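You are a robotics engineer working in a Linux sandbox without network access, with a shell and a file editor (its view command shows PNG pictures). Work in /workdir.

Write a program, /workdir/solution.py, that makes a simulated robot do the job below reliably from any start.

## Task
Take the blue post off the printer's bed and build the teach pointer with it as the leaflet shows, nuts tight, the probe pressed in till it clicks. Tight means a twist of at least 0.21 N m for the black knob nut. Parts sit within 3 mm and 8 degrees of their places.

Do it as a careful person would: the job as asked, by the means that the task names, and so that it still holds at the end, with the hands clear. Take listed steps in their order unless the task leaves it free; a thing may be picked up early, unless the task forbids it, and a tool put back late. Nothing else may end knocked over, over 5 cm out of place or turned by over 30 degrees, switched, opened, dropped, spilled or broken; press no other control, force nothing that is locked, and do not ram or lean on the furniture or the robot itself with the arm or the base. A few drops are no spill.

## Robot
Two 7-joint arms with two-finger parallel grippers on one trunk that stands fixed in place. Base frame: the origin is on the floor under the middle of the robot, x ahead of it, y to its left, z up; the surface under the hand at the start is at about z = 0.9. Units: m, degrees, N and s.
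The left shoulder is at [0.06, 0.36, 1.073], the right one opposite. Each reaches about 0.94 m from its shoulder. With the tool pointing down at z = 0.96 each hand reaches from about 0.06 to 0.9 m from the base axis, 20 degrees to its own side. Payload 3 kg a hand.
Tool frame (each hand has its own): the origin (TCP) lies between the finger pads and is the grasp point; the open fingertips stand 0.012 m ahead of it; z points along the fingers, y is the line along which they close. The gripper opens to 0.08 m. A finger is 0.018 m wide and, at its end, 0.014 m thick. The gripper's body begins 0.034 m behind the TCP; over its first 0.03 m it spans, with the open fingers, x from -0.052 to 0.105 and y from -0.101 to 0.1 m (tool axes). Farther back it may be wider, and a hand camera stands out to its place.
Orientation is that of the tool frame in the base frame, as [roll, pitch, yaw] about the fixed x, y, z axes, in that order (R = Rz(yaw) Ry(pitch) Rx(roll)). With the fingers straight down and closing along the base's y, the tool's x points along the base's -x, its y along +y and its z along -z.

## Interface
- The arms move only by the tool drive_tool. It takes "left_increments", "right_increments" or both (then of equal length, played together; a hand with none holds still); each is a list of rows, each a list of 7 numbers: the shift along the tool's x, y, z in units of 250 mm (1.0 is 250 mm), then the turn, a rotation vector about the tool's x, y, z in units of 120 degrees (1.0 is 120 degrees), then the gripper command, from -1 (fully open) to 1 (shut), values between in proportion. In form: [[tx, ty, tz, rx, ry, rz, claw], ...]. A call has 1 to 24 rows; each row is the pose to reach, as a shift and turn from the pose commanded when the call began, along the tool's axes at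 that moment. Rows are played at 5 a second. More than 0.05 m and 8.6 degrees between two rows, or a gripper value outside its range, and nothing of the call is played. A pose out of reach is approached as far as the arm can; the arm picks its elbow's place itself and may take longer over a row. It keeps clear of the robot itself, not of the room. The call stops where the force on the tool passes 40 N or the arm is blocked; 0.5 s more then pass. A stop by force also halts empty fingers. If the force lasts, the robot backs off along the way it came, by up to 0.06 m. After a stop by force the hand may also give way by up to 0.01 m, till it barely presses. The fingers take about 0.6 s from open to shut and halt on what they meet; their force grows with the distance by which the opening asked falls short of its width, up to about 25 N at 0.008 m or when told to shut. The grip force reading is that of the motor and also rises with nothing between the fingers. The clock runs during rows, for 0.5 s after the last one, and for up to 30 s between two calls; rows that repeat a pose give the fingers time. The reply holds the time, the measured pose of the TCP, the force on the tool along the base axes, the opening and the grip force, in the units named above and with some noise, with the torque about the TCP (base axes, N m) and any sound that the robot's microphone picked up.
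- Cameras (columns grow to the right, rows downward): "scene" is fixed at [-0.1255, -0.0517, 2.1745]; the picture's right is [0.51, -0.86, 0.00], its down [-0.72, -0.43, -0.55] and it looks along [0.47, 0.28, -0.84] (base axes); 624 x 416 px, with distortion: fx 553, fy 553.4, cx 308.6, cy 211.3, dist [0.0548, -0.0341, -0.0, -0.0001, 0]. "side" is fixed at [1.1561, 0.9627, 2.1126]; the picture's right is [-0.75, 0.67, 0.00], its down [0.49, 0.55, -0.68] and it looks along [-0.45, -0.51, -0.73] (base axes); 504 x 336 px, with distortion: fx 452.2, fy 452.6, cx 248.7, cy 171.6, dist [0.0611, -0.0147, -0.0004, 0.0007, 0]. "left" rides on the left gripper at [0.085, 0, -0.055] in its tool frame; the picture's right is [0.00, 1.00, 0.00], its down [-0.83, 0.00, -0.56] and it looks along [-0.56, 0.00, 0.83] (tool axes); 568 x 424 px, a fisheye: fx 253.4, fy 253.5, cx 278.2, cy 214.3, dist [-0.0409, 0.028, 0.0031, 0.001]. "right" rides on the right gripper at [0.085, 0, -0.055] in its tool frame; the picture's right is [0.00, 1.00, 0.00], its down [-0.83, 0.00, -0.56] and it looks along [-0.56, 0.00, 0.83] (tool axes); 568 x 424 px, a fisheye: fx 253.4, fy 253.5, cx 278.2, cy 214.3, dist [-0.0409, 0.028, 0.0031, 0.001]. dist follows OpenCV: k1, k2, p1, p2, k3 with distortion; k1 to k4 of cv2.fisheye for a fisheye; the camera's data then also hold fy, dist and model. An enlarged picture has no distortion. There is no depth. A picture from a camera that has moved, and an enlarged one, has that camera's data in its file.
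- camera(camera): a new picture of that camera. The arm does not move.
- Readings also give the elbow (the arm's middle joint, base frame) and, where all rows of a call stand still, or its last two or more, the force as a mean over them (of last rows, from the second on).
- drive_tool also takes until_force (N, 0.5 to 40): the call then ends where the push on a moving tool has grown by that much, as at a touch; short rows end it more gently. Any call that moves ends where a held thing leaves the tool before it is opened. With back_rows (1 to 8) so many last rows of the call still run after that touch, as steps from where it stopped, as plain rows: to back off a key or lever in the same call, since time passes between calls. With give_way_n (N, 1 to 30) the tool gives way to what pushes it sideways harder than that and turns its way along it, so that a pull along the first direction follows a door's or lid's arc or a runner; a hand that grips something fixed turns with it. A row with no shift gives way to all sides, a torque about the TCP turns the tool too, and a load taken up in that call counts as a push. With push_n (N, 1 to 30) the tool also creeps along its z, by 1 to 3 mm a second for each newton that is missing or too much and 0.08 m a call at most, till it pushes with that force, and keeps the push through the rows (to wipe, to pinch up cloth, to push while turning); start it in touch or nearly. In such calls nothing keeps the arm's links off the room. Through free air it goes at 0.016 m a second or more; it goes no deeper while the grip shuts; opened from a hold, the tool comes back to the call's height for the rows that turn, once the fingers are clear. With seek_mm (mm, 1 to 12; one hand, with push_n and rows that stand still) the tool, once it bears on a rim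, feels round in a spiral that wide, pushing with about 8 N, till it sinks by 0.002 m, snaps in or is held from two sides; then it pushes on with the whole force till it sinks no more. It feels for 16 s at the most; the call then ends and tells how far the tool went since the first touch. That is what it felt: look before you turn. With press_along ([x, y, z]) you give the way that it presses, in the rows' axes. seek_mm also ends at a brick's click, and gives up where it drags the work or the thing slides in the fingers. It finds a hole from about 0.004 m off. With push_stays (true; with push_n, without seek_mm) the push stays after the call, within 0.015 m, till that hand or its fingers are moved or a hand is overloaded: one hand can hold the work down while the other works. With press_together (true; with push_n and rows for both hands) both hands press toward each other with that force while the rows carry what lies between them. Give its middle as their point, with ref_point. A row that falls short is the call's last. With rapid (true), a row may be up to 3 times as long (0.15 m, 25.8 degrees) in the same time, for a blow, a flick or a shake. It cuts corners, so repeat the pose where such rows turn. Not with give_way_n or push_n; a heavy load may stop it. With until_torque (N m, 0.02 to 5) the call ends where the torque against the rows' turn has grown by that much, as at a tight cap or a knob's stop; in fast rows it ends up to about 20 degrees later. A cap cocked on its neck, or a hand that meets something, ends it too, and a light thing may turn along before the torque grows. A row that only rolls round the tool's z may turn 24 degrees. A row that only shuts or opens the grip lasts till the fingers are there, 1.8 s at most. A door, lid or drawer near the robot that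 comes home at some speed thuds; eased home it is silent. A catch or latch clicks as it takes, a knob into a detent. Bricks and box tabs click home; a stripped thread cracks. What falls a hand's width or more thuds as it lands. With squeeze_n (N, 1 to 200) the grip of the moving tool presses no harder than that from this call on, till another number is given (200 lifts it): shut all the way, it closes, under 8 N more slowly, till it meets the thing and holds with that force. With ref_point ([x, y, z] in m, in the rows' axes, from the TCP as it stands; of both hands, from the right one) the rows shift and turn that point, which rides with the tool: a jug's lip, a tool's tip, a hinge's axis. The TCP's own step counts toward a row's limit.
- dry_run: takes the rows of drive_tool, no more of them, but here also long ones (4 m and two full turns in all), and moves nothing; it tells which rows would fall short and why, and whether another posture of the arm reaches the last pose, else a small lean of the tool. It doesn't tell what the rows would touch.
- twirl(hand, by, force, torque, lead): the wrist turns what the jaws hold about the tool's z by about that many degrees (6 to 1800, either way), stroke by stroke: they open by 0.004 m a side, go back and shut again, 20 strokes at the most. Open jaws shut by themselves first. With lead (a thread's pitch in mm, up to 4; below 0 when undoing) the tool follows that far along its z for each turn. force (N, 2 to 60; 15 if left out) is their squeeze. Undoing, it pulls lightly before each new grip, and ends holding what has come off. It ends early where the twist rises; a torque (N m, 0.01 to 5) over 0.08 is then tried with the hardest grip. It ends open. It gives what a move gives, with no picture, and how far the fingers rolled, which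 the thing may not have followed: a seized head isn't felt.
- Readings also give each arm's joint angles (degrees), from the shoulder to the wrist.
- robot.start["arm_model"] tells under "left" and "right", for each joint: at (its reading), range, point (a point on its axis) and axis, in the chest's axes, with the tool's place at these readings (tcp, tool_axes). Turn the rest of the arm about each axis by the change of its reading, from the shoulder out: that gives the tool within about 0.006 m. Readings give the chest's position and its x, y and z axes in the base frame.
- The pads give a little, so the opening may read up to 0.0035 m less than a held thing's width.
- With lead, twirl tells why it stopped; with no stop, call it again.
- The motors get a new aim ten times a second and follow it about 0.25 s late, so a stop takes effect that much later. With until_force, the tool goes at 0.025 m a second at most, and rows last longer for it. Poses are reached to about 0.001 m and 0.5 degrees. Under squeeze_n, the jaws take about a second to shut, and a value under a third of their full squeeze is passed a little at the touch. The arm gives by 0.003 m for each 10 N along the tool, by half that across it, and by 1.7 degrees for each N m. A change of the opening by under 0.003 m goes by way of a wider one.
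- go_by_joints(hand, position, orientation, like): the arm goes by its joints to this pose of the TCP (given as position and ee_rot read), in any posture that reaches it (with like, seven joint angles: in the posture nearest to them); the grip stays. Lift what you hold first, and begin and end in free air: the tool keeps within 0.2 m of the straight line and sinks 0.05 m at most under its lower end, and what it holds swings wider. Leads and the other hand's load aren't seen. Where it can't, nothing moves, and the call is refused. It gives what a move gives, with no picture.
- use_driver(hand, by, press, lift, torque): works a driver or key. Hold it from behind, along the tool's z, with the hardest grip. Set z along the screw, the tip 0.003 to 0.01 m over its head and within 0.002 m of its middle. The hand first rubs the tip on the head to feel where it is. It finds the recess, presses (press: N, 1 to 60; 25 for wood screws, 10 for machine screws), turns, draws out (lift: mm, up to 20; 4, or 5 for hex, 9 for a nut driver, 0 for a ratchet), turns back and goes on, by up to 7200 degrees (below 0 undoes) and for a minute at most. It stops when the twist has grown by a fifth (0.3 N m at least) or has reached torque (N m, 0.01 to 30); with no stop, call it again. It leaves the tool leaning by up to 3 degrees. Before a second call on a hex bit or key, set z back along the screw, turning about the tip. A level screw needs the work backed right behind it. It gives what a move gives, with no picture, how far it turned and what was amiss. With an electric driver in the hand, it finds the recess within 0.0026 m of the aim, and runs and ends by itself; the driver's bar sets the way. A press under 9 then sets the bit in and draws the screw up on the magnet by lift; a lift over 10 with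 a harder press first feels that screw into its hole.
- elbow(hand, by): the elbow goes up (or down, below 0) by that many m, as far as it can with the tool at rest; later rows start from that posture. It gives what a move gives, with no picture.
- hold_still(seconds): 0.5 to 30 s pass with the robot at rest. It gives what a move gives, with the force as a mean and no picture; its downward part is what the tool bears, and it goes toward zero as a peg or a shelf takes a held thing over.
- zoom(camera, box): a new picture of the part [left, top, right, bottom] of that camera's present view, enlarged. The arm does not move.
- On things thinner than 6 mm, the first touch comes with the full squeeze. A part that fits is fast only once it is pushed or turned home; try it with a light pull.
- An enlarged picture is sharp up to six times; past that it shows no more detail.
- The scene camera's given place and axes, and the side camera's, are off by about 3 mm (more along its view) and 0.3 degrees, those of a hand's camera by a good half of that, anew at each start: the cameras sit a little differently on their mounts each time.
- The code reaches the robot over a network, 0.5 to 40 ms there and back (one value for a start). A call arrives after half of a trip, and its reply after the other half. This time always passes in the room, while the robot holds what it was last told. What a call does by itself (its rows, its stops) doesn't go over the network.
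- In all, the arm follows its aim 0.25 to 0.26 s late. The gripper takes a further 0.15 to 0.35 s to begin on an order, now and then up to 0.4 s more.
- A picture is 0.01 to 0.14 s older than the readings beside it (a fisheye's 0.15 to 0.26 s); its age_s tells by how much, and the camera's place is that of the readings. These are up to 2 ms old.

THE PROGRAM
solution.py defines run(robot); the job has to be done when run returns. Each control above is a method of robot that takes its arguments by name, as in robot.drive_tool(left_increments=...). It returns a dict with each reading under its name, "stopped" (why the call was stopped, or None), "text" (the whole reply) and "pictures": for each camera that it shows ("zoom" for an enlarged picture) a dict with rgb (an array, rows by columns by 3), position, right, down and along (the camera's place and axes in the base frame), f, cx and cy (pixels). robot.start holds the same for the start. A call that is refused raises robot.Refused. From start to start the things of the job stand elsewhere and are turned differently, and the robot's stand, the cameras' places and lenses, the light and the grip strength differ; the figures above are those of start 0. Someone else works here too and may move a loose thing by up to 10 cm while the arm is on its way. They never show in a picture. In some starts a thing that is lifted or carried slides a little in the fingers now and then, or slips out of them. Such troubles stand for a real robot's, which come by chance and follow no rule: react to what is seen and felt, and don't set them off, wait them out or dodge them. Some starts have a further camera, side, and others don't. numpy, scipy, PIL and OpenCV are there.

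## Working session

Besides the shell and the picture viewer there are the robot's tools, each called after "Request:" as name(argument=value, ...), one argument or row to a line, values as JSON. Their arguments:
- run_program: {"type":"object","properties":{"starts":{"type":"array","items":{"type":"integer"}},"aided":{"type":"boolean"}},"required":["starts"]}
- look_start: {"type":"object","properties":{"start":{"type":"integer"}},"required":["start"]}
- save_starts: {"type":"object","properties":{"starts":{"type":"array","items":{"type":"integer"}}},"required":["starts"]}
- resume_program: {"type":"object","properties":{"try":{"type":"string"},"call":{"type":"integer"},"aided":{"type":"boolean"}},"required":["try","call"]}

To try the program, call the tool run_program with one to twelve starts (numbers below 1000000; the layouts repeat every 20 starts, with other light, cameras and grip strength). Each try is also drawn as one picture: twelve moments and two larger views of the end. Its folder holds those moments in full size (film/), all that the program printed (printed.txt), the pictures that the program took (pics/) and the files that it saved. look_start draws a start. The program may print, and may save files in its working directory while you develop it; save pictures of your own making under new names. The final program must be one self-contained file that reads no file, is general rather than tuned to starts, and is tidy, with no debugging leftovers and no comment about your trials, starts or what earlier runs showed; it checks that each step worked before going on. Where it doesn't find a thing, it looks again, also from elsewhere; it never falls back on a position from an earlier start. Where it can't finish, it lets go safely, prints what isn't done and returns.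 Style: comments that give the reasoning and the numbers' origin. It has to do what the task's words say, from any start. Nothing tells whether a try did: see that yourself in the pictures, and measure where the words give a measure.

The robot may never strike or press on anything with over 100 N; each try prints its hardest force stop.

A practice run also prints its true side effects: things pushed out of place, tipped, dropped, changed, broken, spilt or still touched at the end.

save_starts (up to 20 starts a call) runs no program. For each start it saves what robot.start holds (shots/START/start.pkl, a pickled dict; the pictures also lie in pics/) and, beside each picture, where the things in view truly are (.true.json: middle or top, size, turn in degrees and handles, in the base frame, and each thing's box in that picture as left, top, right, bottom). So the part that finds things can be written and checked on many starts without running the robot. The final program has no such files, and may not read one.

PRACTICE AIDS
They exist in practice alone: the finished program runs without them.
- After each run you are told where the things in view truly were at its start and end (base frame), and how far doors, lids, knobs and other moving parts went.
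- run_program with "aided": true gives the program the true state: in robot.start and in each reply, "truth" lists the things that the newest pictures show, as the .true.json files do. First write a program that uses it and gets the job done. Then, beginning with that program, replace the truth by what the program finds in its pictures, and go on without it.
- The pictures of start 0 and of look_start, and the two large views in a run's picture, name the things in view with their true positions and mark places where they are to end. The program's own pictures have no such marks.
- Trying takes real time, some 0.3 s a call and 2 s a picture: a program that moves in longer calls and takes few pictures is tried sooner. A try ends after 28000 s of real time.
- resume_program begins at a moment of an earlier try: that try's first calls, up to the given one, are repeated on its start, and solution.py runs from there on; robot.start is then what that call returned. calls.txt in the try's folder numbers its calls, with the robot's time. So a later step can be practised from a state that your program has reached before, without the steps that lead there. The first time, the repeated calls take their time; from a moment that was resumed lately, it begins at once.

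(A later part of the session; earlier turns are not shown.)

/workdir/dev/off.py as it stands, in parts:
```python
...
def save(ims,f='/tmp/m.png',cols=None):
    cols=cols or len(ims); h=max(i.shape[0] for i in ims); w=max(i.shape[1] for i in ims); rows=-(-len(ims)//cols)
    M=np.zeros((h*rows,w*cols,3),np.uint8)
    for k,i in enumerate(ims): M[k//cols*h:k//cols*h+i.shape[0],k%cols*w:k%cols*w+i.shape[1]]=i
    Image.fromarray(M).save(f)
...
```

```bash
cd /workdir && cat src/60_plan*
```

```text
# ---------------------------------------------------------------- choosing grips and places

Goal = namedtuple('Goal', 'is_seat places')         # places: (cost, the part's pose, how far above it to begin)

HOVER = 9 * MM                      # a held part waits this far over what it is to go on to
MOST_LEAN = 95                      # degrees from straight down
STROKES = (100, 70, 45)             # degrees that a nut is turned by at a time, as the post leaves room
PUSHING_LEANS = (0, 20, -20, 35, 47, 58)    # degrees; beyond these the hand's camera or cable box meets the floor
SLIDES = np.array([25, 45, 80]) * MM    # how far a part is pushed that lies where it cannot be gripped


def lean_cost(tool):
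    """Fingers pointing down and closing level are best."""
    lean, roll = np.degrees(np.arccos(np.clip(tool.R[2, [2, 1]], -1, 1))) - [180, 90]
    return (lean / 50) ** 2 + (roll / 20) ** 2 if abs(lean) < MOST_LEAN and abs(roll) < 40 else np.inf


def turned_about(centre, degrees, pose):
    """The pose turned about the vertical through centre."""
    return upright(centre, degrees) * pose.shifted(-centre)


def leaving(tool, width):
    """The stops at which the fingers let go and draw back."""
    return [(tool, width + FINGER_PLAY), (tool.backed(APPROACH), width + FINGER_PLAY)]


def cheapest(ways):
    return min(filter(None, ways), key=lambda way: way.cost, default=None)


def best_over(grips, ends, search, enough=40):
    """The cheapest Way that search(grip, bound) finds.

    Grips are tried from the least leaning on, as judged at ends (lists of the part's poses), and only a few
    more once one works.
    """
    leans = [sum(min(lean_cost(pose * grip.tool) for pose in poses) for poses in ends) for grip in grips]
    best, bound = None, np.inf
    for lean, grip in sorted(zip(leans, grips), key=lambda item: item[0] + item[1].cost):
        if lean + grip.cost >= bound or not enough:
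            break
        way = search(grip, bound - grip.cost)
        if way:
            best, bound = way, grip.cost + way.cost - 0.1
        enough -= best is not None
    return best


class Planner:
    def __init__(self, bench, arms):
        self.bench, self.arms = bench, arms

    def seat_goal(self, part):
        # The post's top would meet the hand's body before the collar is down, so that may slide the last bit alone.
        shorts = np.array([0, 13, 19, 25] if part.solid is COLLAR else [0]) * MM
        return Goal(True, [(30 * short, seat.raised(short), part.entry + HOVER - short)
                           for seat in self.bench.seats(part) for short in shorts])

    def ground_plan(self, part):
        """All that takes up room on the tray, seen from above."""
        things = [(solid, pose) for solid, pose in self.bench.things(part) if solid is not TRAY]
        return cKDTree(np.vstack([pose(solid.skin)[:, :2] for solid, pose in things]))

    def rest_goal(self, part, tilt):
        """The freest spots on the tray for the part to rest at that tilt; away from here and from parts due sooner."""
        bench = self.bench
        radius = np.hypot(*part.resting(np.zeros(3), 0, tilt)(part.solid.skin).T[:2]).max()
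        inside = np.array(TRAY_INSIDE) * MM
        flat = lattice(*[spaced(-half, half, 10 * MM) for half in inside])
        spots = bench.tray(at_height(flat, TRAY_FLOOR * MM))
        to_things = self.ground_plan(part).query(spots[:, :2])[0] - radius
        to_rim = (inside - np.abs(flat)).min(1) - radius
        sooner = [other.pose.p for other in bench.parts[:bench.parts.index(part) + 1] if other.pose] + [bench.stand.p]
        costs = (np.where((to_things > 8 * MM) & (to_rim > 4 * MM), 0, np.inf)
                 + 2 * np.maximum(1 - to_things / 0.05, 0) ** 2 + np.maximum(1 - to_rim / 0.025, 0) ** 2
                 + 3 * np.maximum(1 - cKDTree(sooner).query(spots)[0] / 0.17, 0))
        # A part that lies is put down pointing another way, since this way it was of no use.
        lying = part.pose and abs(part.pose.tilt - tilt) < 15
        headings = [yaw for yaw in range(0, 360, 30) if not lying or abs(wrap(yaw - heading(part.pose.axis))) > 50]
        places = []
        while np.isfinite(costs.min()) and len(places) < (48 if tilt % 180 else 7):
            cost, spot = costs.min(), spots[costs.argmin()]
            places += [(cost, part.resting(spot, yaw, tilt), 25 * MM) for yaw in (headings if tilt % 180 else [0])]
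            costs[np.linalg.norm(spots - spot, axis=1) < 35 * MM] = np.inf
        return Goal(False, places)

    def perch_goal(self, yoke):
        """Places where the yoke leans on the tray's rim, with an end sticking out for the fingers to get round."""
        ground, places = self.ground_plan(yoke), []
        fingers = lattice([-47, -40, 40, 47], [-9, 0, 9], [0]) * MM
        footprint = np.vstack([yoke.solid.sparse_skin, fingers])
        spaces = [Space(self.bench, arm, yoke) for arm in self.arms]
        sides = zip((0, 90, 180, 270), [TRAY_INSIDE, TRAY_INSIDE[::-1]] * 2)
        for (yaw, (along, out)), over in itertools.product(sides, (46, 33)):
            slope = np.degrees(np.arcsin((TRAY_RIM - TRAY_FLOOR) / (over + yoke.solid.box[1, 1] / MM)))
            on_rim = Pose(R=turn('x', slope)) * Pose((0, -over * MM, 0))
            for x in spaced(51 - along, along - 51, 12):
                pose = self.bench.tray * upright((0, 0, 0), yaw) * Pose(np.array([x, out, TRAY_RIM]) * MM) * on_rim
                room = ground.query(pose(footprint)[:, :2])[0].min()
                if room < 3 * MM or (yoke.pose and np.linalg.norm(pose.p - yoke.pose.p) < 30 * MM):
                    continue
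                # The grip by the end, which this is all for, has to be possible there; at two leans, for a margin.
                ways = [[self.pick_way(space, [pose], grip) for space in spaces] for grip in yoke.seat_grips[:2]]
                if all(map(any, ways)):
                    places.append((8 * MM / room + cheapest(ways[0]).cost, pose, 25 * MM))
        return Goal(False, sorted(places, key=lambda place: place[0])[:16])

    def rest_goals(self, part, tilt):
        """Where to put a part that can't go to its seat as it is: each a step nearer that than the next."""
        if part.solid is YOKE:
            yield self.perch_goal(part)
        if part.solid is not YOKE or tilt > 30:
            # Let go at 15 degrees a part rights itself, and a low one at 25, too.
            yield from (self.rest_goal(part, rest) for rest in (0, 15))
        if tilt > 30:
            yield from (self.rest_goal(part, rest) for rest in (25, *part.rests[1:]) if rest < 180)
        if tilt > 130:
            # Close to the floor the hand swings through 75 degrees in all. From 110 a low part topples on to its side.
            yield from (self.rest_goal(part, rest) for rest in (110, 180))

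    def goals(self, part):
        return itertools.chain([self.seat_goal(part)], self.rest_goals(part, part.pose.tilt))

    def in_the_way(self, part):
        """The loose parts, nearest first, without which there would be a grip for this one."""
        loose = [other for other in self.bench.parts if other.pose and other not in (part, *self.bench.built)]
        for other in sorted(loose, key=lambda other: np.linalg.norm(other.pose.p - part.pose.p)):
            pose, other.pose = other.pose, None
            possible = any(self.choose_pick(part, goal) for goal in self.goals(part))
            other.pose = pose
            if possible:
                yield other

    def free_slides(self, part):
        """How the part can be slid: (cost, bearing, length). What counts is the room beside and over it then."""
        bench, middle, ground = self.bench, part.pose(part.solid.middle), self.ground_plan(part)
        own, others = part.pose(part.solid.sparse_skin), bench.skin(part)
        near = others[np.linalg.norm(others - middle, axis=1) < part.solid.radius + SLIDES[-1]]
        tall = cKDTree(others[others[:, 2] > TABLE + 60 * MM, :2])
        least_over = min(tall.query(middle[:2])[0] + 5 * MM, 45 * MM)     # never on toward or under what is tall
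        for bearing, length in itertools.product(range(0, 360, 15), SLIDES):
            shift = length * turn('z', bearing)[:, 0]
            # Raised a little, so that what it lies on does not count as in its way.
            poses = [part.pose.shifted(k * shift).raised(2 * MM) for k in spaced(0, 1, 4 * MM / length)]
            met = [part.solid.contains(pose.inv()(near)).sum() for pose in poses]
            over = min(tall.query((middle + shift)[:2])[0], 120 * MM)
            on_table = bench.tray.inv()(middle + shift)[0] > (TABLE_EDGE + 20) * MM
            if max(met) <= met[0] and over > least_over and on_table:
                beside = min(ground.query((own + shift)[:, :2])[0].min(), 40 * MM)
                off_tray = 1 - bench.on_tray(own + shift).mean()
                yield 60 * MM / (beside + 10 * MM) + (120 * MM - over) / (20 * MM) + 2 * off_tray, bearing, length

    def push_way(self, part):
        """The easiest way to slide the part to more room, with shut fingers behind it or in the yoke's eye."""
        own, middle, options = part.pose(part.solid.skin), part.pose(part.solid.middle), []
        # The tips go just over what the part lies on, or just over the tray's rim.
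        low, high = bounds(own[:, 2])
        heights = [z for z in (low + 3 * MM, TABLE + (TRAY_RIM + 2) * MM) if low < z < high - 2 * MM]
        for cost, bearing, length in self.free_slides(part):
            ahead, aside, _ = turn('z', bearing).T
            behind = ((own - middle) @ ahead)[np.abs((own - middle) @ aside) < 15 * MM].min() - 20 * MM
            offsets = [behind, 0] if part.solid is YOKE else [behind]
            for offset, z, yaw, lean in itertools.product(offsets, heights, range(0, 360, 90), PUSHING_LEANS):
                tips = np.r_[(middle + offset * ahead)[:2], z + 10 * MM * abs(np.sin(np.radians(lean)))]
                start = tool_pose(tips, bearing + yaw, lean).backed(12 * MM)
                end = start.shifted((length + 8 * MM) * ahead)
                stops = [(pose, 0) for pose in (start.backed(APPROACH), start, end, end.backed(APPROACH))]
                options.append((cost + lean_cost(start), stops))
        space = Space(self.bench, self.arms[0])
        options = [(cost, stops) for cost, stops in options if np.isfinite(space.crowding(stops[1::-1], ROOM_TO_GRIP))]
        return cheapest(Space(self.bench, arm, part).easiest(options) for arm in self.arms)

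    def lift(self, part):
        """How far the part has to go straight up to be free of what it stands in or on."""
        own = part.pose(part.solid.skin)
        middle = part.pose(part.solid.middle)[:2]
        radius = np.linalg.norm(own[:, :2] - middle, axis=1).max()
        rest = np.vstack([pose(solid.skin) for solid, pose in self.bench.things(part)])
        top = rest[np.linalg.norm(rest[:, :2] - middle, axis=1) < radius, 2].max(initial=0)
        return max(top - own[:, 2].min() + HOVER, 14 * MM)

    def pick_way(self, space, poses, grip, lift=14 * MM, bound=np.inf):
        tools, width = [pose * grip.tool for pose in poses], grip.width
        options = [(lean_cost(tool), leaving(tool, width)[::-1] + [(tool, width), (tool.raised(lift), width)])
                   for tool in tools]
        return space.easiest(options, bound=bound)

    def place_way(self, space, part, goal, held, width, spins=(0,), bound=np.inf):
        """The easiest way to put the part, held like that, at one of the goal's places."""
        options, grip = [], held.inv()
        for cost, place, rise in goal.places:
            for tool in [pose * grip for pose in part.alike(place, spins)]:
                total, stops = cost + lean_cost(tool), [(tool.raised(rise), width), (tool, width)]
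                if total >= bound:
                    continue
                if goal.is_seat and part.solid is NUT:
                    ends = [turned_about(place.p, -stroke, tool) for stroke in STROKES[:2]]
                    options += [(total + rank, stops + [(end, width)] + leaving(end, width))
                                for rank, end in enumerate(ends)]
                else:
                    options.append((total, stops + leaving(tool, width)))
        return space.easiest(options, bound=bound)

    def choose_pick(self, part, goal):
        """The way to grip the part from which it can be put at one of the goal's places, both at the least cost."""
        spaces, lift = [Space(self.bench, arm, part) for arm in self.arms], self.lift(part)
        ends = [part.alike(pose, part.spins) for pose in [part.pose] + [place for _, place, _ in goal.places[:1]]]

        def search(grip, bound):
            found, spins = None, [spin for spin in part.spins if spin % grip.every == 0]
            # On the seat the part's turn about its axis counts, so pick and place have to agree in it.
            pairs = [([spin], [spin]) for spin in spins] if goal.is_seat else [(spins, part.spins)]
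            for (here, there), space in itertools.product(pairs, spaces):
                pick = self.pick_way(space, part.alike(part.pose, here), grip, lift, bound)
                place = pick and self.place_way(space, part, goal, grip.tool.inv(), grip.width, there,
                                                bound - pick.cost)
                if place:
                    found = pick._replace(cost=pick.cost + place.cost)
                    bound = found.cost - 0.1
            return found

        return best_over(part.seat_grips if goal.is_seat else part.grips, ends, search) if goal.places else None

    def stroke_way(self, nut, seat):
        """The easiest way to turn a nut that is on its stud, all the way down."""
        spaces, poses = [Space(self.bench, arm, nut) for arm in self.arms], nut.alike(seat)

        def search(grip, bound):
            options = []
            for tool, (rank, stroke) in itertools.product([pose * grip.tool for pose in poses], enumerate(STROKES)):
                stops = leaving(tool, grip.width)[::-1] + leaving(turned_about(seat.p, -stroke, tool), grip.width)
                options.append((lean_cost(tool) + rank, stops))
            return cheapest(space.easiest(options, bound=bound) for space in spaces)

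        # The twist that the fingers can give hangs on the grip, so that counts threefold.
        return best_over([grip._replace(cost=3 * grip.cost) for grip in nut.seat_grips], [poses], search)
```

Request:
run_program(
  starts=[160,162,164,166,168,170,172,174,176,178],
)

```text
start 160: the program ran to its end; ended at 1314 s after 714 calls; force stops 0; side effects: none; picture: runs/056_start160/film.png
truly, at the start (base frame, m): blue printed part middle [0.719, 0.168, 1.058], turned 127.0 degrees; pin adapter middle [0.3, 0.32, 0.915], turned -70.0 degrees; clamp yoke middle [0.385, 0.29, 0.919], turned -90.0 degrees; grip collar middle [0.401, -0.015, 0.93], turned -117.0 degrees; nose cap middle [0.314, 0.24, 0.923], turned 18.0 degrees; tip guard middle [0.263, 0.039, 0.927], turned 73.0 degrees; black knob nut middle [0.423, -0.146, 0.909], turned -101.0 degrees; black knob nut middle [0.221, 0.256, 0.911], turned 71.0 degrees; steel probe middle [0.38, -0.075, 0.93], turned -90.0 degrees; print key middle [0.604, -0.107, 1.061], slid to -0.0 (shut 0.0, open 0.003); stop key middle [0.604, -0.144, 1.061], slid to -0.0 (shut 0.0, open 0.003); head cable chain middle [0.71, 0.209, 1.22], slid to 0.0 (shut 0.0, open 0.055); heat key middle [0.604, -0.107, 1.03], slid to -0.0 (shut 0.0, open 0.003); feed key middle [0.604, -0.144, 1.03], slid to -0.0 (shut 0.0, open 0.003); bed key middle [0.604, -0.107, 0.999], slid to -0.0 (shut 0.0, open 0.003); home key middle [0.604, -0.144, 0.999], slid to -0.0 (shut 0.0, open 0.003)
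truly, at the end (base frame, m): blue printed part middle [0.351, 0.13, 1.011], turned -90.0 degrees; pin adapter middle [0.351, 0.13, 0.941], turned -91.0 degrees; clamp yoke middle [0.351, 0.13, 0.977], turned -91.0 degrees; grip collar middle [0.351, 0.13, 1.008], turned -133.0 degrees; nose cap middle [0.351, 0.13, 1.075], turned -13.0 degrees; tip guard middle [0.351, 0.131, 1.118], turned 27.0 degrees; black knob nut middle [0.35, 0.072, 0.992], turned -86.0 degrees; black knob nut middle [0.352, 0.188, 0.992], turned 150.0 degrees; steel probe middle [0.351, 0.131, 1.111], turned -31.0 degrees; pointer leaflet middle [0.349, 0.622, 1.033], turned -90.0 degrees
truly, parts that move: print key slides from 0 (shut) to 3 (open) mm: -0 at the start, -0 to -0 on the way, -0 at the end; stop key slides from 0 (shut) to 3 (open) mm: -0 at the start, -0 to -0 on the way, -0 at the end; head cable chain slides from 0 (shut) to 55 (open) mm: 0 at the start, 0 to 0 on the way, 0 at the end; heat key slides from 0 (shut) to 3 (open) mm: -0 at the start, -0 to -0 on the way, -0 at the end; feed key slides from 0 (shut) to 3 (open) mm: -0 at the start, -0 to -0 on the way, -0 at the end; bed key slides from 0 (shut) to 3 (open) mm: -0 at the start, -0 to -0 on the way, -0 at the end; home key slides from 0 (shut) to 3 (open) mm: -0 at the start, -0 to -0 on the way, -0 at the end; printer gantry slides from 0 (shut) to 168 (open) mm: 0.1 at the start, 0.1 to 0.1 on the way, 0.1 at the end
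A nut is tightened to 0.26 N m.
A nut is tightened to 0.26 N m.
The teach pointer is built.

start 162: the program ran to its end; ended at 1209 s after 635 calls; force stops 0; side effects: none; picture: runs/056_start162/film.png
truly, at the start (base frame, m): blue printed part middle [0.785, -0.051, 1.058], turned 54.0 degrees; pin adapter middle [0.35, 0.12, 0.915], turned -70.0 degrees; clamp yoke middle [0.435, 0.09, 0.919], turned -90.0 degrees; grip collar middle [0.364, -0.219, 0.93], turned -118.0 degrees; nose cap middle [0.345, 0.04, 0.923], turned -90.0 degrees; tip guard middle [0.507, -0.265, 0.923], turned 125.0 degrees; black knob nut middle [0.514, -0.184, 0.909], turned 178.0 degrees; black knob nut middle [0.504, -0.135, 0.909], turned -138.0 degrees; steel probe middle [0.43, -0.275, 0.93], turned -90.0 degrees; print key middle [0.668, -0.324, 1.061], slid to -0.0 (shut 0.0, open 0.003); stop key middle [0.668, -0.361, 1.061], slid to -0.0 (shut 0.0, open 0.003); heat key middle [0.668, -0.324, 1.03], slid to -0.0 (shut 0.0, open 0.003); feed key middle [0.668, -0.361, 1.03], slid to -0.0 (shut 0.0, open 0.003); bed key middle [0.668, -0.324, 0.999], slid to -0.0 (shut 0.0, open 0.003); home key middle [0.668, -0.361, 0.999], slid to -0.0 (shut 0.0, open 0.003); hex key middle [0.55, 0.04, 0.902], turned -78.0 degrees
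truly, at the end (base frame, m): blue printed part middle [0.405, -0.067, 1.011], turned -88.0 degrees; pin adapter middle [0.404, -0.067, 0.941], turned -88.0 degrees; clamp yoke middle [0.404, -0.067, 0.977], turned 92.0 degrees; grip collar middle [0.405, -0.067, 1.008], turned -117.0 degrees; nose cap middle [0.404, -0.067, 1.075], turned -103.0 degrees; tip guard middle [0.403, -0.066, 1.118], turned 112.0 degrees; black knob nut middle [0.403, -0.009, 0.992], turned -108.0 degrees; black knob nut middle [0.406, -0.125, 0.992], turned 148.0 degrees; steel probe middle [0.404, -0.067, 1.111], turned -118.0 degrees; pointer leaflet middle [0.382, 0.424, 1.033], turned -90.0 degrees
truly, parts that move: print key slides from 0 (shut) to 3 (open) mm: -0 at the start, -0 to -0 on the way, -0 at the end; stop key slides from 0 (shut) to 3 (open) mm: -0 at the start, -0 to -0 on the way, -0 at the end; heat key slides from 0 (shut) to 3 (open) mm: -0 at the start, -0 to -0 on the way, -0 at the end; feed key slides from 0 (shut) to 3 (open) mm: -0 at the start, -0 to -0 on the way, -0 at the end; bed key slides from 0 (shut) to 3 (open) mm: -0 at the start, -0 to -0 on the way, -0 at the end; home key slides from 0 (shut) to 3 (open) mm: -0 at the start, -0 to -0 on the way, -0 at the end; head cable chain slides from 0 (shut) to 55 (open) mm: 0 at the start, 0 to 0 on the way, 0 at the end; printer gantry slides from 0 (shut) to 168 (open) mm: 0 at the start, 0 to 0.1 on the way, 0.1 at the end
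A nut is tightened to 0.31 N m.
A nut is tightened to 0.35 N m.
The teach pointer is built.

start 164: the program ran to its end; ended at 1167 s after 655 calls; force stops 0; side effects: none; picture: runs/056_start164/film.png
truly, at the start (base frame, m): blue printed part middle [0.848, 0.067, 1.058], turned 113.0 degrees; pin adapter middle [0.5, 0.22, 0.915], turned -70.0 degrees; clamp yoke middle [0.585, 0.19, 0.919], turned -90.0 degrees; grip collar middle [0.614, -0.286, 0.926], turned 23.0 degrees; nose cap middle [0.665, 0.231, 0.919], turned -56.0 degrees; tip guard middle [0.661, -0.086, 0.923], turned -178.0 degrees; black knob nut middle [0.535, -0.142, 0.913], turned 68.0 degrees; black knob nut middle [0.649, 0.03, 0.911], turned 139.0 degrees; steel probe middle [0.58, -0.175, 0.93], turned -90.0 degrees; print key middle [0.795, -0.212, 1.061], slid to -0.0 (shut 0.0, open 0.003); stop key middle [0.796, -0.249, 1.061], slid to -0.0 (shut 0.0, open 0.003); heat key middle [0.795, -0.212, 1.03], slid to -0.0 (shut 0.0, open 0.003); feed key middle [0.796, -0.249, 1.03], slid to -0.0 (shut 0.0, open 0.003); bed key middle [0.795, -0.212, 0.999], slid to -0.0 (shut 0.0, open 0.003); home key middle [0.796, -0.249, 0.999], slid to -0.0 (shut 0.0, open 0.003); printer power switch middle [0.794, -0.212, 0.967], turned to 14.0 degrees (shut -14.0, open 14.0)
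truly, at the end (base frame, m): blue printed part middle [0.553, 0.032, 1.011], turned 27.0 degrees; pin adapter middle [0.553, 0.032, 0.941], turned -93.0 degrees; clamp yoke middle [0.553, 0.032, 0.977], turned -92.0 degrees; grip collar middle [0.553, 0.032, 1.008], turned 35.0 degrees; nose cap middle [0.553, 0.032, 1.075], turned -73.0 degrees; tip guard middle [0.553, 0.032, 1.118], turned 164.0 degrees; black knob nut middle [0.555, 0.09, 0.992], turned -146.0 degrees; black knob nut middle [0.551, -0.026, 0.992], turned 14.0 degrees; steel probe middle [0.553, 0.032, 1.111], turned -78.0 degrees; pointer leaflet middle [0.539, 0.561, 1.033], turned -93.0 degrees
truly, parts that move: print key slides from 0 (shut) to 3 (open) mm: -0 at the start, -0 to -0 on the way, -0 at the end; stop key slides from 0 (shut) to 3 (open) mm: -0 at the start, -0 to -0 on the way, -0 at the end; heat key slides from 0 (shut) to 3 (open) mm: -0 at the start, -0 to -0 on the way, -0 at the end; feed key slides from 0 (shut) to 3 (open) mm: -0 at the start, -0 to -0 on the way, -0 at the end; bed key slides from 0 (shut) to 3 (open) mm: -0 at the start, -0 to -0 on the way, -0 at the end; home key slides from 0 (shut) to 3 (open) mm: -0 at the start, -0 to -0 on the way, -0 at the end; printer power switch turns from -14 (shut) to 14 (open) degrees: 14 at the start, 14 to 14 on the way, 14 at the end; print bed slides from 0 (shut) to 170 (open) mm: 170 at the start, 170 to 170 on the way, 170 at the end
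A nut is tightened to 0.25 N m.
A nut is tightened to 0.26 N m.
The teach pointer is built.

start 166: the program ran to its end; ended at 1314 s after 755 calls; force stops 0; side effects: none; picture: runs/056_start166/film.png
truly, at the start (base frame, m): blue printed part middle [0.833, 0.064, 1.058], turned 143.0 degrees; pin adapter middle [0.387, 0.241, 0.915], turned -36.0 degrees; clamp yoke middle [0.485, 0.19, 0.919], turned -90.0 degrees; grip collar middle [0.42, -0.087, 0.93], turned 172.0 degrees; nose cap middle [0.57, 0.069, 0.919], turned -145.0 degrees; tip guard middle [0.522, -0.24, 0.923], turned -54.0 degrees; black knob nut middle [0.371, 0.082, 0.913], turned 110.0 degrees; black knob nut middle [0.416, -0.287, 0.909], turned 68.0 degrees; steel probe middle [0.48, -0.175, 0.93], turned -90.0 degrees; print key middle [0.704, -0.207, 1.061], slid to -0.0 (shut 0.0, open 0.003); stop key middle [0.704, -0.244, 1.061], slid to -0.0 (shut 0.0, open 0.003); heat key middle [0.704, -0.207, 1.03], slid to -0.0 (shut 0.0, open 0.003); feed key middle [0.704, -0.244, 1.03], slid to -0.0 (shut 0.0, open 0.003); bed key middle [0.704, -0.207, 0.999], slid to -0.0 (shut 0.0, open 0.003); laptop lid middle [0.777, 0.461, 1.026], turned to 128.1 degrees (shut 0.0, open 135.0); home key middle [0.704, -0.244, 0.999], slid to -0.0 (shut 0.0, open 0.003)
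truly, at the end (base frame, m): blue printed part middle [0.45, 0.03, 1.011], turned 29.0 degrees; pin adapter middle [0.45, 0.031, 0.941], turned -91.0 degrees; clamp yoke middle [0.45, 0.031, 0.977], turned -92.0 degrees; grip collar middle [0.449, 0.03, 1.008], turned 170.0 degrees; nose cap middle [0.449, 0.03, 1.075], turned -177.0 degrees; tip guard middle [0.448, 0.032, 1.118], turned -11.0 degrees; black knob nut middle [0.452, 0.089, 0.992], turned 37.0 degrees; black knob nut middle [0.448, -0.027, 0.992], turned -31.0 degrees; steel probe middle [0.449, 0.031, 1.111], turned -107.0 degrees; pointer leaflet middle [0.422, 0.559, 1.033], turned -90.0 degrees
truly, parts that move: print key slides from 0 (shut) to 3 (open) mm: -0 at the start, -0 to -0 on the way, -0 at the end; stop key slides from 0 (shut) to 3 (open) mm: -0 at the start, -0 to -0 on the way, -0 at the end; heat key slides from 0 (shut) to 3 (open) mm: -0 at the start, -0 to -0 on the way, -0 at the end; feed key slides from 0 (shut) to 3 (open) mm: -0 at the start, -0 to -0 on the way, -0 at the end; bed key slides from 0 (shut) to 3 (open) mm: -0 at the start, -0 to -0 on the way, -0 at the end; laptop lid turns from 0 (shut) to 135 (open) degrees: 128.1 at the start, 128.1 to 128.1 on the way, 128.1 at the end; home key slides from 0 (shut) to 3 (open) mm: -0 at the start, -0 to -0 on the way, -0 at the end; head cable chain slides from 0 (shut) to 55 (open) mm: 0 at the start, 0 to 0 on the way, 0 at the end
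A nut is tightened to 0.26 N m.
A nut is tightened to 0.29 N m.
The teach pointer is built.

start 168: the program ran to its end; ended at 1086 s after 590 calls; force stops 0; side effects: none; picture: runs/056_start168/film.png
truly, at the start (base frame, m): blue printed part middle [0.866, 0.01, 1.058], turned -162.0 degrees; pin adapter middle [0.5, 0.22, 0.915], turned -70.0 degrees; clamp yoke middle [0.585, 0.19, 0.919], turned -90.0 degrees; grip collar middle [0.544, -0.121, 0.93], turned 100.0 degrees; nose cap middle [0.495, 0.14, 0.923], turned -90.0 degrees; tip guard middle [0.47, -0.019, 0.927], turned -61.0 degrees; black knob nut middle [0.665, -0.208, 0.909], turned -180.0 degrees; black knob nut middle [0.608, -0.263, 0.909], turned -13.0 degrees; steel probe middle [0.58, -0.175, 0.93], turned -90.0 degrees; print key middle [0.804, -0.207, 1.061], slid to -0.0 (shut 0.0, open 0.003); stop key middle [0.804, -0.244, 1.061], slid to -0.0 (shut 0.0, open 0.003); heat key middle [0.804, -0.207, 1.03], slid to -0.0 (shut 0.0, open 0.003); feed key middle [0.804, -0.244, 1.03], slid to -0.0 (shut 0.0, open 0.003); bed key middle [0.804, -0.207, 0.999], slid to -0.0 (shut 0.0, open 0.003); home key middle [0.804, -0.244, 0.999], slid to -0.0 (shut 0.0, open 0.003); head cable chain middle [0.91, 0.109, 1.22], slid to 0.0 (shut 0.0, open 0.055)
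truly, at the end (base frame, m): blue printed part middle [0.55, 0.028, 1.011], turned 148.0 degrees; pin adapter middle [0.55, 0.029, 0.941], turned -92.0 degrees; clamp yoke middle [0.55, 0.029, 0.977], turned -92.0 degrees; grip collar middle [0.55, 0.029, 1.008], turned 128.0 degrees; nose cap middle [0.549, 0.028, 1.075], turned -106.0 degrees; tip guard middle [0.549, 0.028, 1.118], turned -60.0 degrees; black knob nut middle [0.551, 0.087, 0.992], turned 85.0 degrees; black knob nut middle [0.548, -0.029, 0.992], turned 1.0 degrees; steel probe middle [0.549, 0.029, 1.111], turned -107.0 degrees; pointer leaflet middle [0.55, 0.547, 1.033], turned -90.0 degrees
truly, parts that move: print key slides from 0 (shut) to 3 (open) mm: -0 at the start, -0 to -0 on the way, -0 at the end; stop key slides from 0 (shut) to 3 (open) mm: -0 at the start, -0 to -0 on the way, -0 at the end; heat key slides from 0 (shut) to 3 (open) mm: -0 at the start, -0 to -0 on the way, -0 at the end; feed key slides from 0 (shut) to 3 (open) mm: -0 at the start, -0 to -0 on the way, -0 at the end; bed key slides from 0 (shut) to 3 (open) mm: -0 at the start, -0 to -0 on the way, -0 at the end; home key slides from 0 (shut) to 3 (open) mm: -0 at the start, -0 to -0 on the way, -0 at the end; head cable chain slides from 0 (shut) to 55 (open) mm: 0 at the start, 0 to 0 on the way, 0 at the end; print bed slides from 0 (shut) to 170 (open) mm: 170 at the start, 170 to 170 on the way, 170 at the end
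A nut is tightened to 0.31 N m.
A nut is tightened to 0.25 N m.
The teach pointer is built.

start 170: the program ran to its end; ended at 1319 s after 732 calls; force stops 0; side effects: none; picture: runs/056_start170/film.png
truly, at the start (base frame, m): blue printed part middle [0.72, 0.048, 1.058], turned 43.0 degrees; pin adapter middle [0.35, 0.22, 0.915], turned -70.0 degrees; clamp yoke middle [0.435, 0.19, 0.919], turned -90.0 degrees; grip collar middle [0.403, -0.29, 0.926], turned 16.0 degrees; nose cap middle [0.345, 0.14, 0.923], turned -90.0 degrees; tip guard middle [0.264, -0.128, 0.923], turned 178.0 degrees; black knob nut middle [0.508, -0.129, 0.909], turned -170.0 degrees; black knob nut middle [0.392, -0.142, 0.913], turned 45.0 degrees; steel probe middle [0.43, -0.175, 0.93], turned -90.0 degrees; print key middle [0.672, -0.233, 1.061], slid to -0.0 (shut 0.0, open 0.003); stop key middle [0.672, -0.27, 1.061], slid to -0.0 (shut 0.0, open 0.003); heat key middle [0.672, -0.233, 1.03], slid to -0.0 (shut 0.0, open 0.003); feed key middle [0.672, -0.27, 1.03], slid to -0.0 (shut 0.0, open 0.003); bed key middle [0.672, -0.233, 0.999], slid to -0.0 (shut 0.0, open 0.003); home key middle [0.672, -0.27, 0.999], slid to -0.0 (shut 0.0, open 0.003); printer power switch middle [0.67, -0.234, 0.967], turned to 14.0 degrees (shut -14.0, open 14.0)
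truly, at the end (base frame, m): blue printed part middle [0.401, 0.026, 1.011], turned -95.0 degrees; pin adapter middle [0.401, 0.026, 0.941], turned -94.0 degrees; clamp yoke middle [0.401, 0.026, 0.977], turned 85.0 degrees; grip collar middle [0.401, 0.026, 1.008], turned -3.0 degrees; nose cap middle [0.401, 0.025, 1.075], turned -75.0 degrees; tip guard middle [0.401, 0.026, 1.118], turned 175.0 degrees; black knob nut middle [0.406, 0.084, 0.992], turned 103.0 degrees; black knob nut middle [0.396, -0.032, 0.992], turned 11.0 degrees; steel probe middle [0.401, 0.025, 1.111], turned -110.0 degrees; pointer leaflet middle [0.386, 0.55, 1.033], turned -89.0 degrees; bed adhesive spray trigger middle [0.57, 0.769, 1.08], turned to -0.0 degrees (shut 0.0, open 20.0)
truly, parts that move: print key slides from 0 (shut) to 3 (open) mm: -0 at the start, -0 to -0 on the way, -0 at the end; stop key slides from 0 (shut) to 3 (open) mm: -0 at the start, -0 to -0 on the way, -0 at the end; heat key slides from 0 (shut) to 3 (open) mm: -0 at the start, -0 to -0 on the way, -0 at the end; feed key slides from 0 (shut) to 3 (open) mm: -0 at the start, -0 to -0 on the way, -0 at the end; bed key slides from 0 (shut) to 3 (open) mm: -0 at the start, -0 to -0 on the way, -0 at the end; home key slides from 0 (shut) to 3 (open) mm: -0 at the start, -0 to -0 on the way, -0 at the end; printer power switch turns from -14 (shut) to 14 (open) degrees: 14 at the start, 14 to 14 on the way, 14 at the end; head cable chain slides from 0 (shut) to 55 (open) mm: 0 at the start, 0 to 0 on the way, 0 at the end
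A nut is tightened to 0.27 N m.
A nut is tightened to 0.26 N m.
Trouble: the cap slipped out of the fingers
The teach pointer is built.

start 172: the program ran to its end; ended at 1215 s after 653 calls; force stops 0; side effects: none; picture: runs/056_start172/film.png
truly, at the start (base frame, m): blue printed part middle [0.688, 0.087, 1.058], turned -76.0 degrees; pin adapter middle [0.28, 0.229, 0.915], turned 92.0 degrees; clamp yoke middle [0.385, 0.19, 0.919], turned -90.0 degrees; grip collar middle [0.299, -0.316, 0.926], turned -152.0 degrees; nose cap middle [0.295, 0.14, 0.923], turned -90.0 degrees; tip guard middle [0.422, -0.213, 0.927], turned -116.0 degrees; black knob nut middle [0.426, 0.064, 0.913], turned -11.0 degrees; black knob nut middle [0.222, -0.087, 0.911], turned 111.0 degrees; steel probe middle [0.38, -0.175, 0.93], turned -90.0 degrees; print key middle [0.604, -0.207, 1.061], slid to -0.0 (shut 0.0, open 0.003); stop key middle [0.604, -0.243, 1.061], slid to -0.0 (shut 0.0, open 0.003); heat key middle [0.604, -0.207, 1.03], slid to -0.0 (shut 0.0, open 0.003); feed key middle [0.604, -0.243, 1.03], slid to -0.0 (shut 0.0, open 0.003); head cable chain middle [0.71, 0.109, 1.22], slid to 0.0 (shut 0.0, open 0.055); bed key middle [0.604, -0.207, 0.999], slid to -0.0 (shut 0.0, open 0.003); home key middle [0.604, -0.243, 0.999], slid to -0.0 (shut 0.0, open 0.003)
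truly, at the end (base frame, m): blue printed part middle [0.348, 0.028, 1.011], turned 149.0 degrees; pin adapter middle [0.348, 0.029, 0.941], turned -91.0 degrees; clamp yoke middle [0.348, 0.029, 0.977], turned 89.0 degrees; grip collar middle [0.349, 0.028, 1.008], turned -173.0 degrees; nose cap middle [0.348, 0.029, 1.075], turned -121.0 degrees; tip guard middle [0.348, 0.03, 1.118], turned -87.0 degrees; black knob nut middle [0.35, 0.087, 0.992], turned 31.0 degrees; black knob nut middle [0.348, -0.029, 0.992], turned -107.0 degrees; steel probe middle [0.348, 0.029, 1.111], turned -107.0 degrees; pointer leaflet middle [0.347, 0.576, 1.033], turned -90.0 degrees; bed adhesive spray trigger middle [0.52, 0.769, 1.08], turned to -0.0 degrees (shut 0.0, open 20.0)
truly, parts that move: print key slides from 0 (shut) to 3 (open) mm: -0 at the start, -0 to -0 on the way, -0 at the end; stop key slides from 0 (shut) to 3 (open) mm: -0 at the start, -0 to -0 on the way, -0 at the end; heat key slides from 0 (shut) to 3 (open) mm: -0 at the start, -0 to -0 on the way, -0 at the end; feed key slides from 0 (shut) to 3 (open) mm: -0 at the start, -0 to -0 on the way, -0 at the end; head cable chain slides from 0 (shut) to 55 (open) mm: 0 at the start, 0 to 0 on the way, 0 at the end; bed key slides from 0 (shut) to 3 (open) mm: -0 at the start, -0 to -0 on the way, -0 at the end; home key slides from 0 (shut) to 3 (open) mm: -0 at the start, -0 to -0 on the way, -0 at the end; laptop lid turns from 0 (shut) to 135 (open) degrees: 128.1 at the start, 128.1 to 128.1 on the way, 128.1 at the end
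A nut is tightened to 0.25 N m.
A nut is tightened to 0.27 N m.
The teach pointer is built.

start 174: the program ran to its end; ended at 1101 s after 607 calls; force stops 0; side effects: none; picture: runs/056_start174/film.png
truly, at the start (base frame, m): blue printed part middle [0.799, 0.013, 1.058], turned 11.0 degrees; pin adapter middle [0.387, 0.242, 0.915], turned 102.0 degrees; clamp yoke middle [0.485, 0.19, 0.919], turned -90.0 degrees; grip collar middle [0.48, -0.105, 0.93], turned -90.0 degrees; nose cap middle [0.369, 0.089, 0.923], turned 89.0 degrees; tip guard middle [0.372, -0.013, 0.927], turned 159.0 degrees; black knob nut middle [0.428, -0.198, 0.913], turned -49.0 degrees; black knob nut middle [0.33, -0.172, 0.911], turned 69.0 degrees; steel probe middle [0.48, -0.175, 0.93], turned -90.0 degrees; head cable chain middle [0.81, 0.109, 1.22], slid to 0.0 (shut 0.0, open 0.055); stop key middle [0.704, -0.244, 1.061], slid to -0.0 (shut 0.0, open 0.003); print key middle [0.704, -0.207, 1.061], slid to -0.0 (shut 0.0, open 0.003); feed key middle [0.704, -0.244, 1.03], slid to -0.0 (shut 0.0, open 0.003); heat key middle [0.704, -0.207, 1.03], slid to -0.0 (shut 0.0, open 0.003); home key middle [0.704, -0.244, 0.999], slid to -0.0 (shut 0.0, open 0.003); bed key middle [0.704, -0.207, 0.999], slid to -0.0 (shut 0.0, open 0.003)
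truly, at the end (base frame, m): blue printed part middle [0.448, 0.028, 1.011], turned 150.0 degrees; pin adapter middle [0.448, 0.028, 0.941], turned -90.0 degrees; clamp yoke middle [0.448, 0.028, 0.977], turned 89.0 degrees; grip collar middle [0.448, 0.028, 1.008], turned -91.0 degrees; nose cap middle [0.448, 0.028, 1.075], turned 88.0 degrees; tip guard middle [0.447, 0.027, 1.118], turned 158.0 degrees; black knob nut middle [0.446, -0.03, 0.992], turned -119.0 degrees; black knob nut middle [0.449, 0.086, 0.992], turned -168.0 degrees; steel probe middle [0.447, 0.028, 1.111], turned -106.0 degrees; pointer leaflet middle [0.441, 0.53, 1.033], turned -87.0 degrees
truly, parts that move: head cable chain slides from 0 (shut) to 55 (open) mm: 0 at the start, 0 to 0 on the way, 0 at the end; stop key slides from 0 (shut) to 3 (open) mm: -0 at the start, -0 to -0 on the way, -0 at the end; print key slides from 0 (shut) to 3 (open) mm: -0 at the start, -0 to -0 on the way, -0 at the end; feed key slides from 0 (shut) to 3 (open) mm: -0 at the start, -0 to -0 on the way, -0 at the end; heat key slides from 0 (shut) to 3 (open) mm: -0 at the start, -0 to -0 on the way, -0 at the end; home key slides from 0 (shut) to 3 (open) mm: -0 at the start, -0 to -0 on the way, -0 at the end; bed key slides from 0 (shut) to 3 (open) mm: -0 at the start, -0 to -0 on the way, -0 at the end; printer gantry slides from 0 (shut) to 168 (open) mm: 0.1 at the start, 0.1 to 0.1 on the way, 0.1 at the end
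A nut is tightened to 0.26 N m.
A nut is tightened to 0.25 N m.
The teach pointer is built.

start 176: the program ran to its end; ended at 1286 s after 694 calls; force stops 0; side effects: none; picture: runs/056_start176/film.png
truly, at the start (base frame, m): blue printed part middle [0.696, 0.087, 1.058], turned -90.0 degrees; pin adapter middle [0.29, 0.304, 0.915], turned 28.0 degrees; clamp yoke middle [0.385, 0.24, 0.919], turned -90.0 degrees; grip collar middle [0.296, -0.247, 0.926], turned -9.0 degrees; nose cap middle [0.281, 0.22, 0.923], turned 21.0 degrees; tip guard middle [0.457, -0.027, 0.923], turned -31.0 degrees; black knob nut middle [0.445, -0.188, 0.911], turned -161.0 degrees; black knob nut middle [0.252, -0.144, 0.913], turned -18.0 degrees; steel probe middle [0.38, -0.125, 0.93], turned -90.0 degrees; stop key middle [0.604, -0.193, 1.061], slid to -0.0 (shut 0.0, open 0.003); feed key middle [0.604, -0.193, 1.03], slid to -0.0 (shut 0.0, open 0.003); print key middle [0.604, -0.157, 1.061], slid to -0.0 (shut 0.0, open 0.003); home key middle [0.604, -0.193, 0.999], slid to -0.0 (shut 0.0, open 0.003); bench scale tare button middle [0.649, -0.405, 0.919], slid to -0.0 (shut 0.0, open 0.002); bench scale middle [0.735, -0.35, 0.909], turned -90.0 degrees; heat key middle [0.604, -0.157, 1.03], slid to -0.0 (shut 0.0, open 0.003)
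truly, at the end (base frame, m): blue printed part middle [0.35, 0.08, 1.011], turned 150.0 degrees; pin adapter middle [0.35, 0.08, 0.941], turned -90.0 degrees; clamp yoke middle [0.35, 0.08, 0.977], turned 90.0 degrees; grip collar middle [0.35, 0.081, 1.008], turned -10.0 degrees; nose cap middle [0.35, 0.08, 1.075], turned -25.0 degrees; tip guard middle [0.349, 0.079, 1.118], turned 27.0 degrees; black knob nut middle [0.35, 0.022, 0.992], turned -6.0 degrees; black knob nut middle [0.351, 0.138, 0.992], turned -2.0 degrees; steel probe middle [0.35, 0.08, 1.111], turned -46.0 degrees; pointer leaflet middle [0.332, 0.587, 1.033], turned -90.0 degrees; bed adhesive spray trigger middle [0.52, 0.819, 1.08], turned to -0.0 degrees (shut 0.0, open 20.0)
truly, parts that move: stop key slides from 0 (shut) to 3 (open) mm: -0 at the start, -0 to -0 on the way, -0 at the end; feed key slides from 0 (shut) to 3 (open) mm: -0 at the start, -0 to -0 on the way, -0 at the end; print key slides from 0 (shut) to 3 (open) mm: -0 at the start, -0 to -0 on the way, -0 at the end; home key slides from 0 (shut) to 3 (open) mm: -0 at the start, -0 to -0 on the way, -0 at the end; bench scale tare button slides from 0 (shut) to 2 (open) mm: -0 at the start, -0 to -0 on the way, -0 at the end; heat key slides from 0 (shut) to 3 (open) mm: -0 at the start, -0 to -0 on the way, -0 at the end; head cable chain slides from 0 (shut) to 55 (open) mm: 0 at the start, 0 to 0 on the way, 0 at the end; printer gantry slides from 0 (shut) to 168 (open) mm: 0 at the start, 0 to 0 on the way, 0 at the end
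Trouble: the right arm refused: it found no way there; nothing moved
A nut is tightened to 0.28 N m.
A nut is tightened to 0.27 N m.
The teach pointer is built.

start 178: the program ran to its end; ended at 1167 s after 654 calls; force stops 0; side effects: none; picture: runs/056_start178/film.png
truly, at the start (base frame, m): blue printed part middle [0.868, 0.002, 1.058], turned 38.0 degrees; pin adapter middle [0.5, 0.22, 0.915], turned -70.0 degrees; clamp yoke middle [0.585, 0.19, 0.919], turned -90.0 degrees; grip collar middle [0.546, -0.096, 0.93], turned -95.0 degrees; nose cap middle [0.467, 0.04, 0.923], turned -84.0 degrees; tip guard middle [0.62, -0.297, 0.923], turned 55.0 degrees; black knob nut middle [0.656, -0.224, 0.909], turned 117.0 degrees; black knob nut middle [0.456, -0.173, 0.913], turned 151.0 degrees; steel probe middle [0.58, -0.175, 0.93], turned -90.0 degrees; stop key middle [0.823, -0.268, 1.061], slid to -0.0 (shut 0.0, open 0.003); print key middle [0.822, -0.231, 1.061], slid to -0.0 (shut 0.0, open 0.003); feed key middle [0.823, -0.268, 1.03], slid to -0.0 (shut 0.0, open 0.003); heat key middle [0.822, -0.231, 1.03], slid to -0.0 (shut 0.0, open 0.003); hex key middle [0.7, 0.14, 0.902], turned -78.0 degrees; home key middle [0.823, -0.268, 0.999], slid to -0.0 (shut 0.0, open 0.003); printed test cube middle [0.735, 0.31, 0.91], turned 21.0 degrees
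truly, at the end (base frame, m): blue printed part middle [0.551, 0.029, 1.011], turned 27.0 degrees; pin adapter middle [0.551, 0.029, 0.941], turned -93.0 degrees; clamp yoke middle [0.551, 0.029, 0.977], turned -93.0 degrees; grip collar middle [0.551, 0.029, 1.008], turned -98.0 degrees; nose cap middle [0.55, 0.029, 1.075], turned -103.0 degrees; tip guard middle [0.55, 0.029, 1.118], turned 81.0 degrees; black knob nut middle [0.548, -0.029, 0.992], turned 66.0 degrees; black knob nut middle [0.554, 0.087, 0.992], turned -125.0 degrees; steel probe middle [0.55, 0.029, 1.111], turned -78.0 degrees; pointer leaflet middle [0.514, 0.551, 1.033], turned -89.0 degrees
truly, parts that move: stop key slides from 0 (shut) to 3 (open) mm: -0 at the start, -0 to -0 on the way, -0 at the end; print key slides from 0 (shut) to 3 (open) mm: -0 at the start, -0 to -0 on the way, -0 at the end; feed key slides from 0 (shut) to 3 (open) mm: -0 at the start, -0 to -0 on the way, -0 at the end; heat key slides from 0 (shut) to 3 (open) mm: -0 at the start, -0 to -0 on the way, -0 at the end; home key slides from 0 (shut) to 3 (open) mm: -0 at the start, -0 to -0 on the way, -0 at the end; head cable chain slides from 0 (shut) to 55 (open) mm: 0 at the start, 0 to 0 on the way, 0 at the end; print bed slides from 0 (shut) to 170 (open) mm: 170 at the start, 170 to 170 on the way, 170 at the end; laptop lid turns from 0 (shut) to 135 (open) degrees: 128.1 at the start, 128.1 to 128.1 on the way, 128.1 at the end
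A nut is tightened to 0.29 N m.
A nut is tightened to 0.27 N m.
The teach pointer is built.
```

```bash
cd /workdir && python - <<'E'
from PIL import Image, ImageDraw
import glob
out=Image.new('RGB',(640*3,400*4))
for k,s in enumerate(range(160,180,2)):
    f=sorted(glob.glob(f'runs/056_start{s}/film/*.png'))[-1]
    i=Image.open(f).convert('RGB'); ImageDraw.Draw(i).text((25,5),str(s),fill='yellow')
    out.paste(i,((k%3)*640,(k//3)*400))
out.save('/tmp/ends56.png')
out=Image.new('RGB',(380*5,380*2))
for k,s in enumerate(range(160,180,2)):
    f=sorted(glob.glob(f'runs/056_start{s}/pics/*_zoom.png'))[-1]
    i=Image.open(f).convert('RGB'); i.thumbnail((380,380)); ImageDraw.Draw(i).text((5,5),str(s),fill='yellow')
    out.paste(i,((k%5)*380,(k//5)*380))
out.save('/tmp/last56.png')
E
```

```text
(no output)
```

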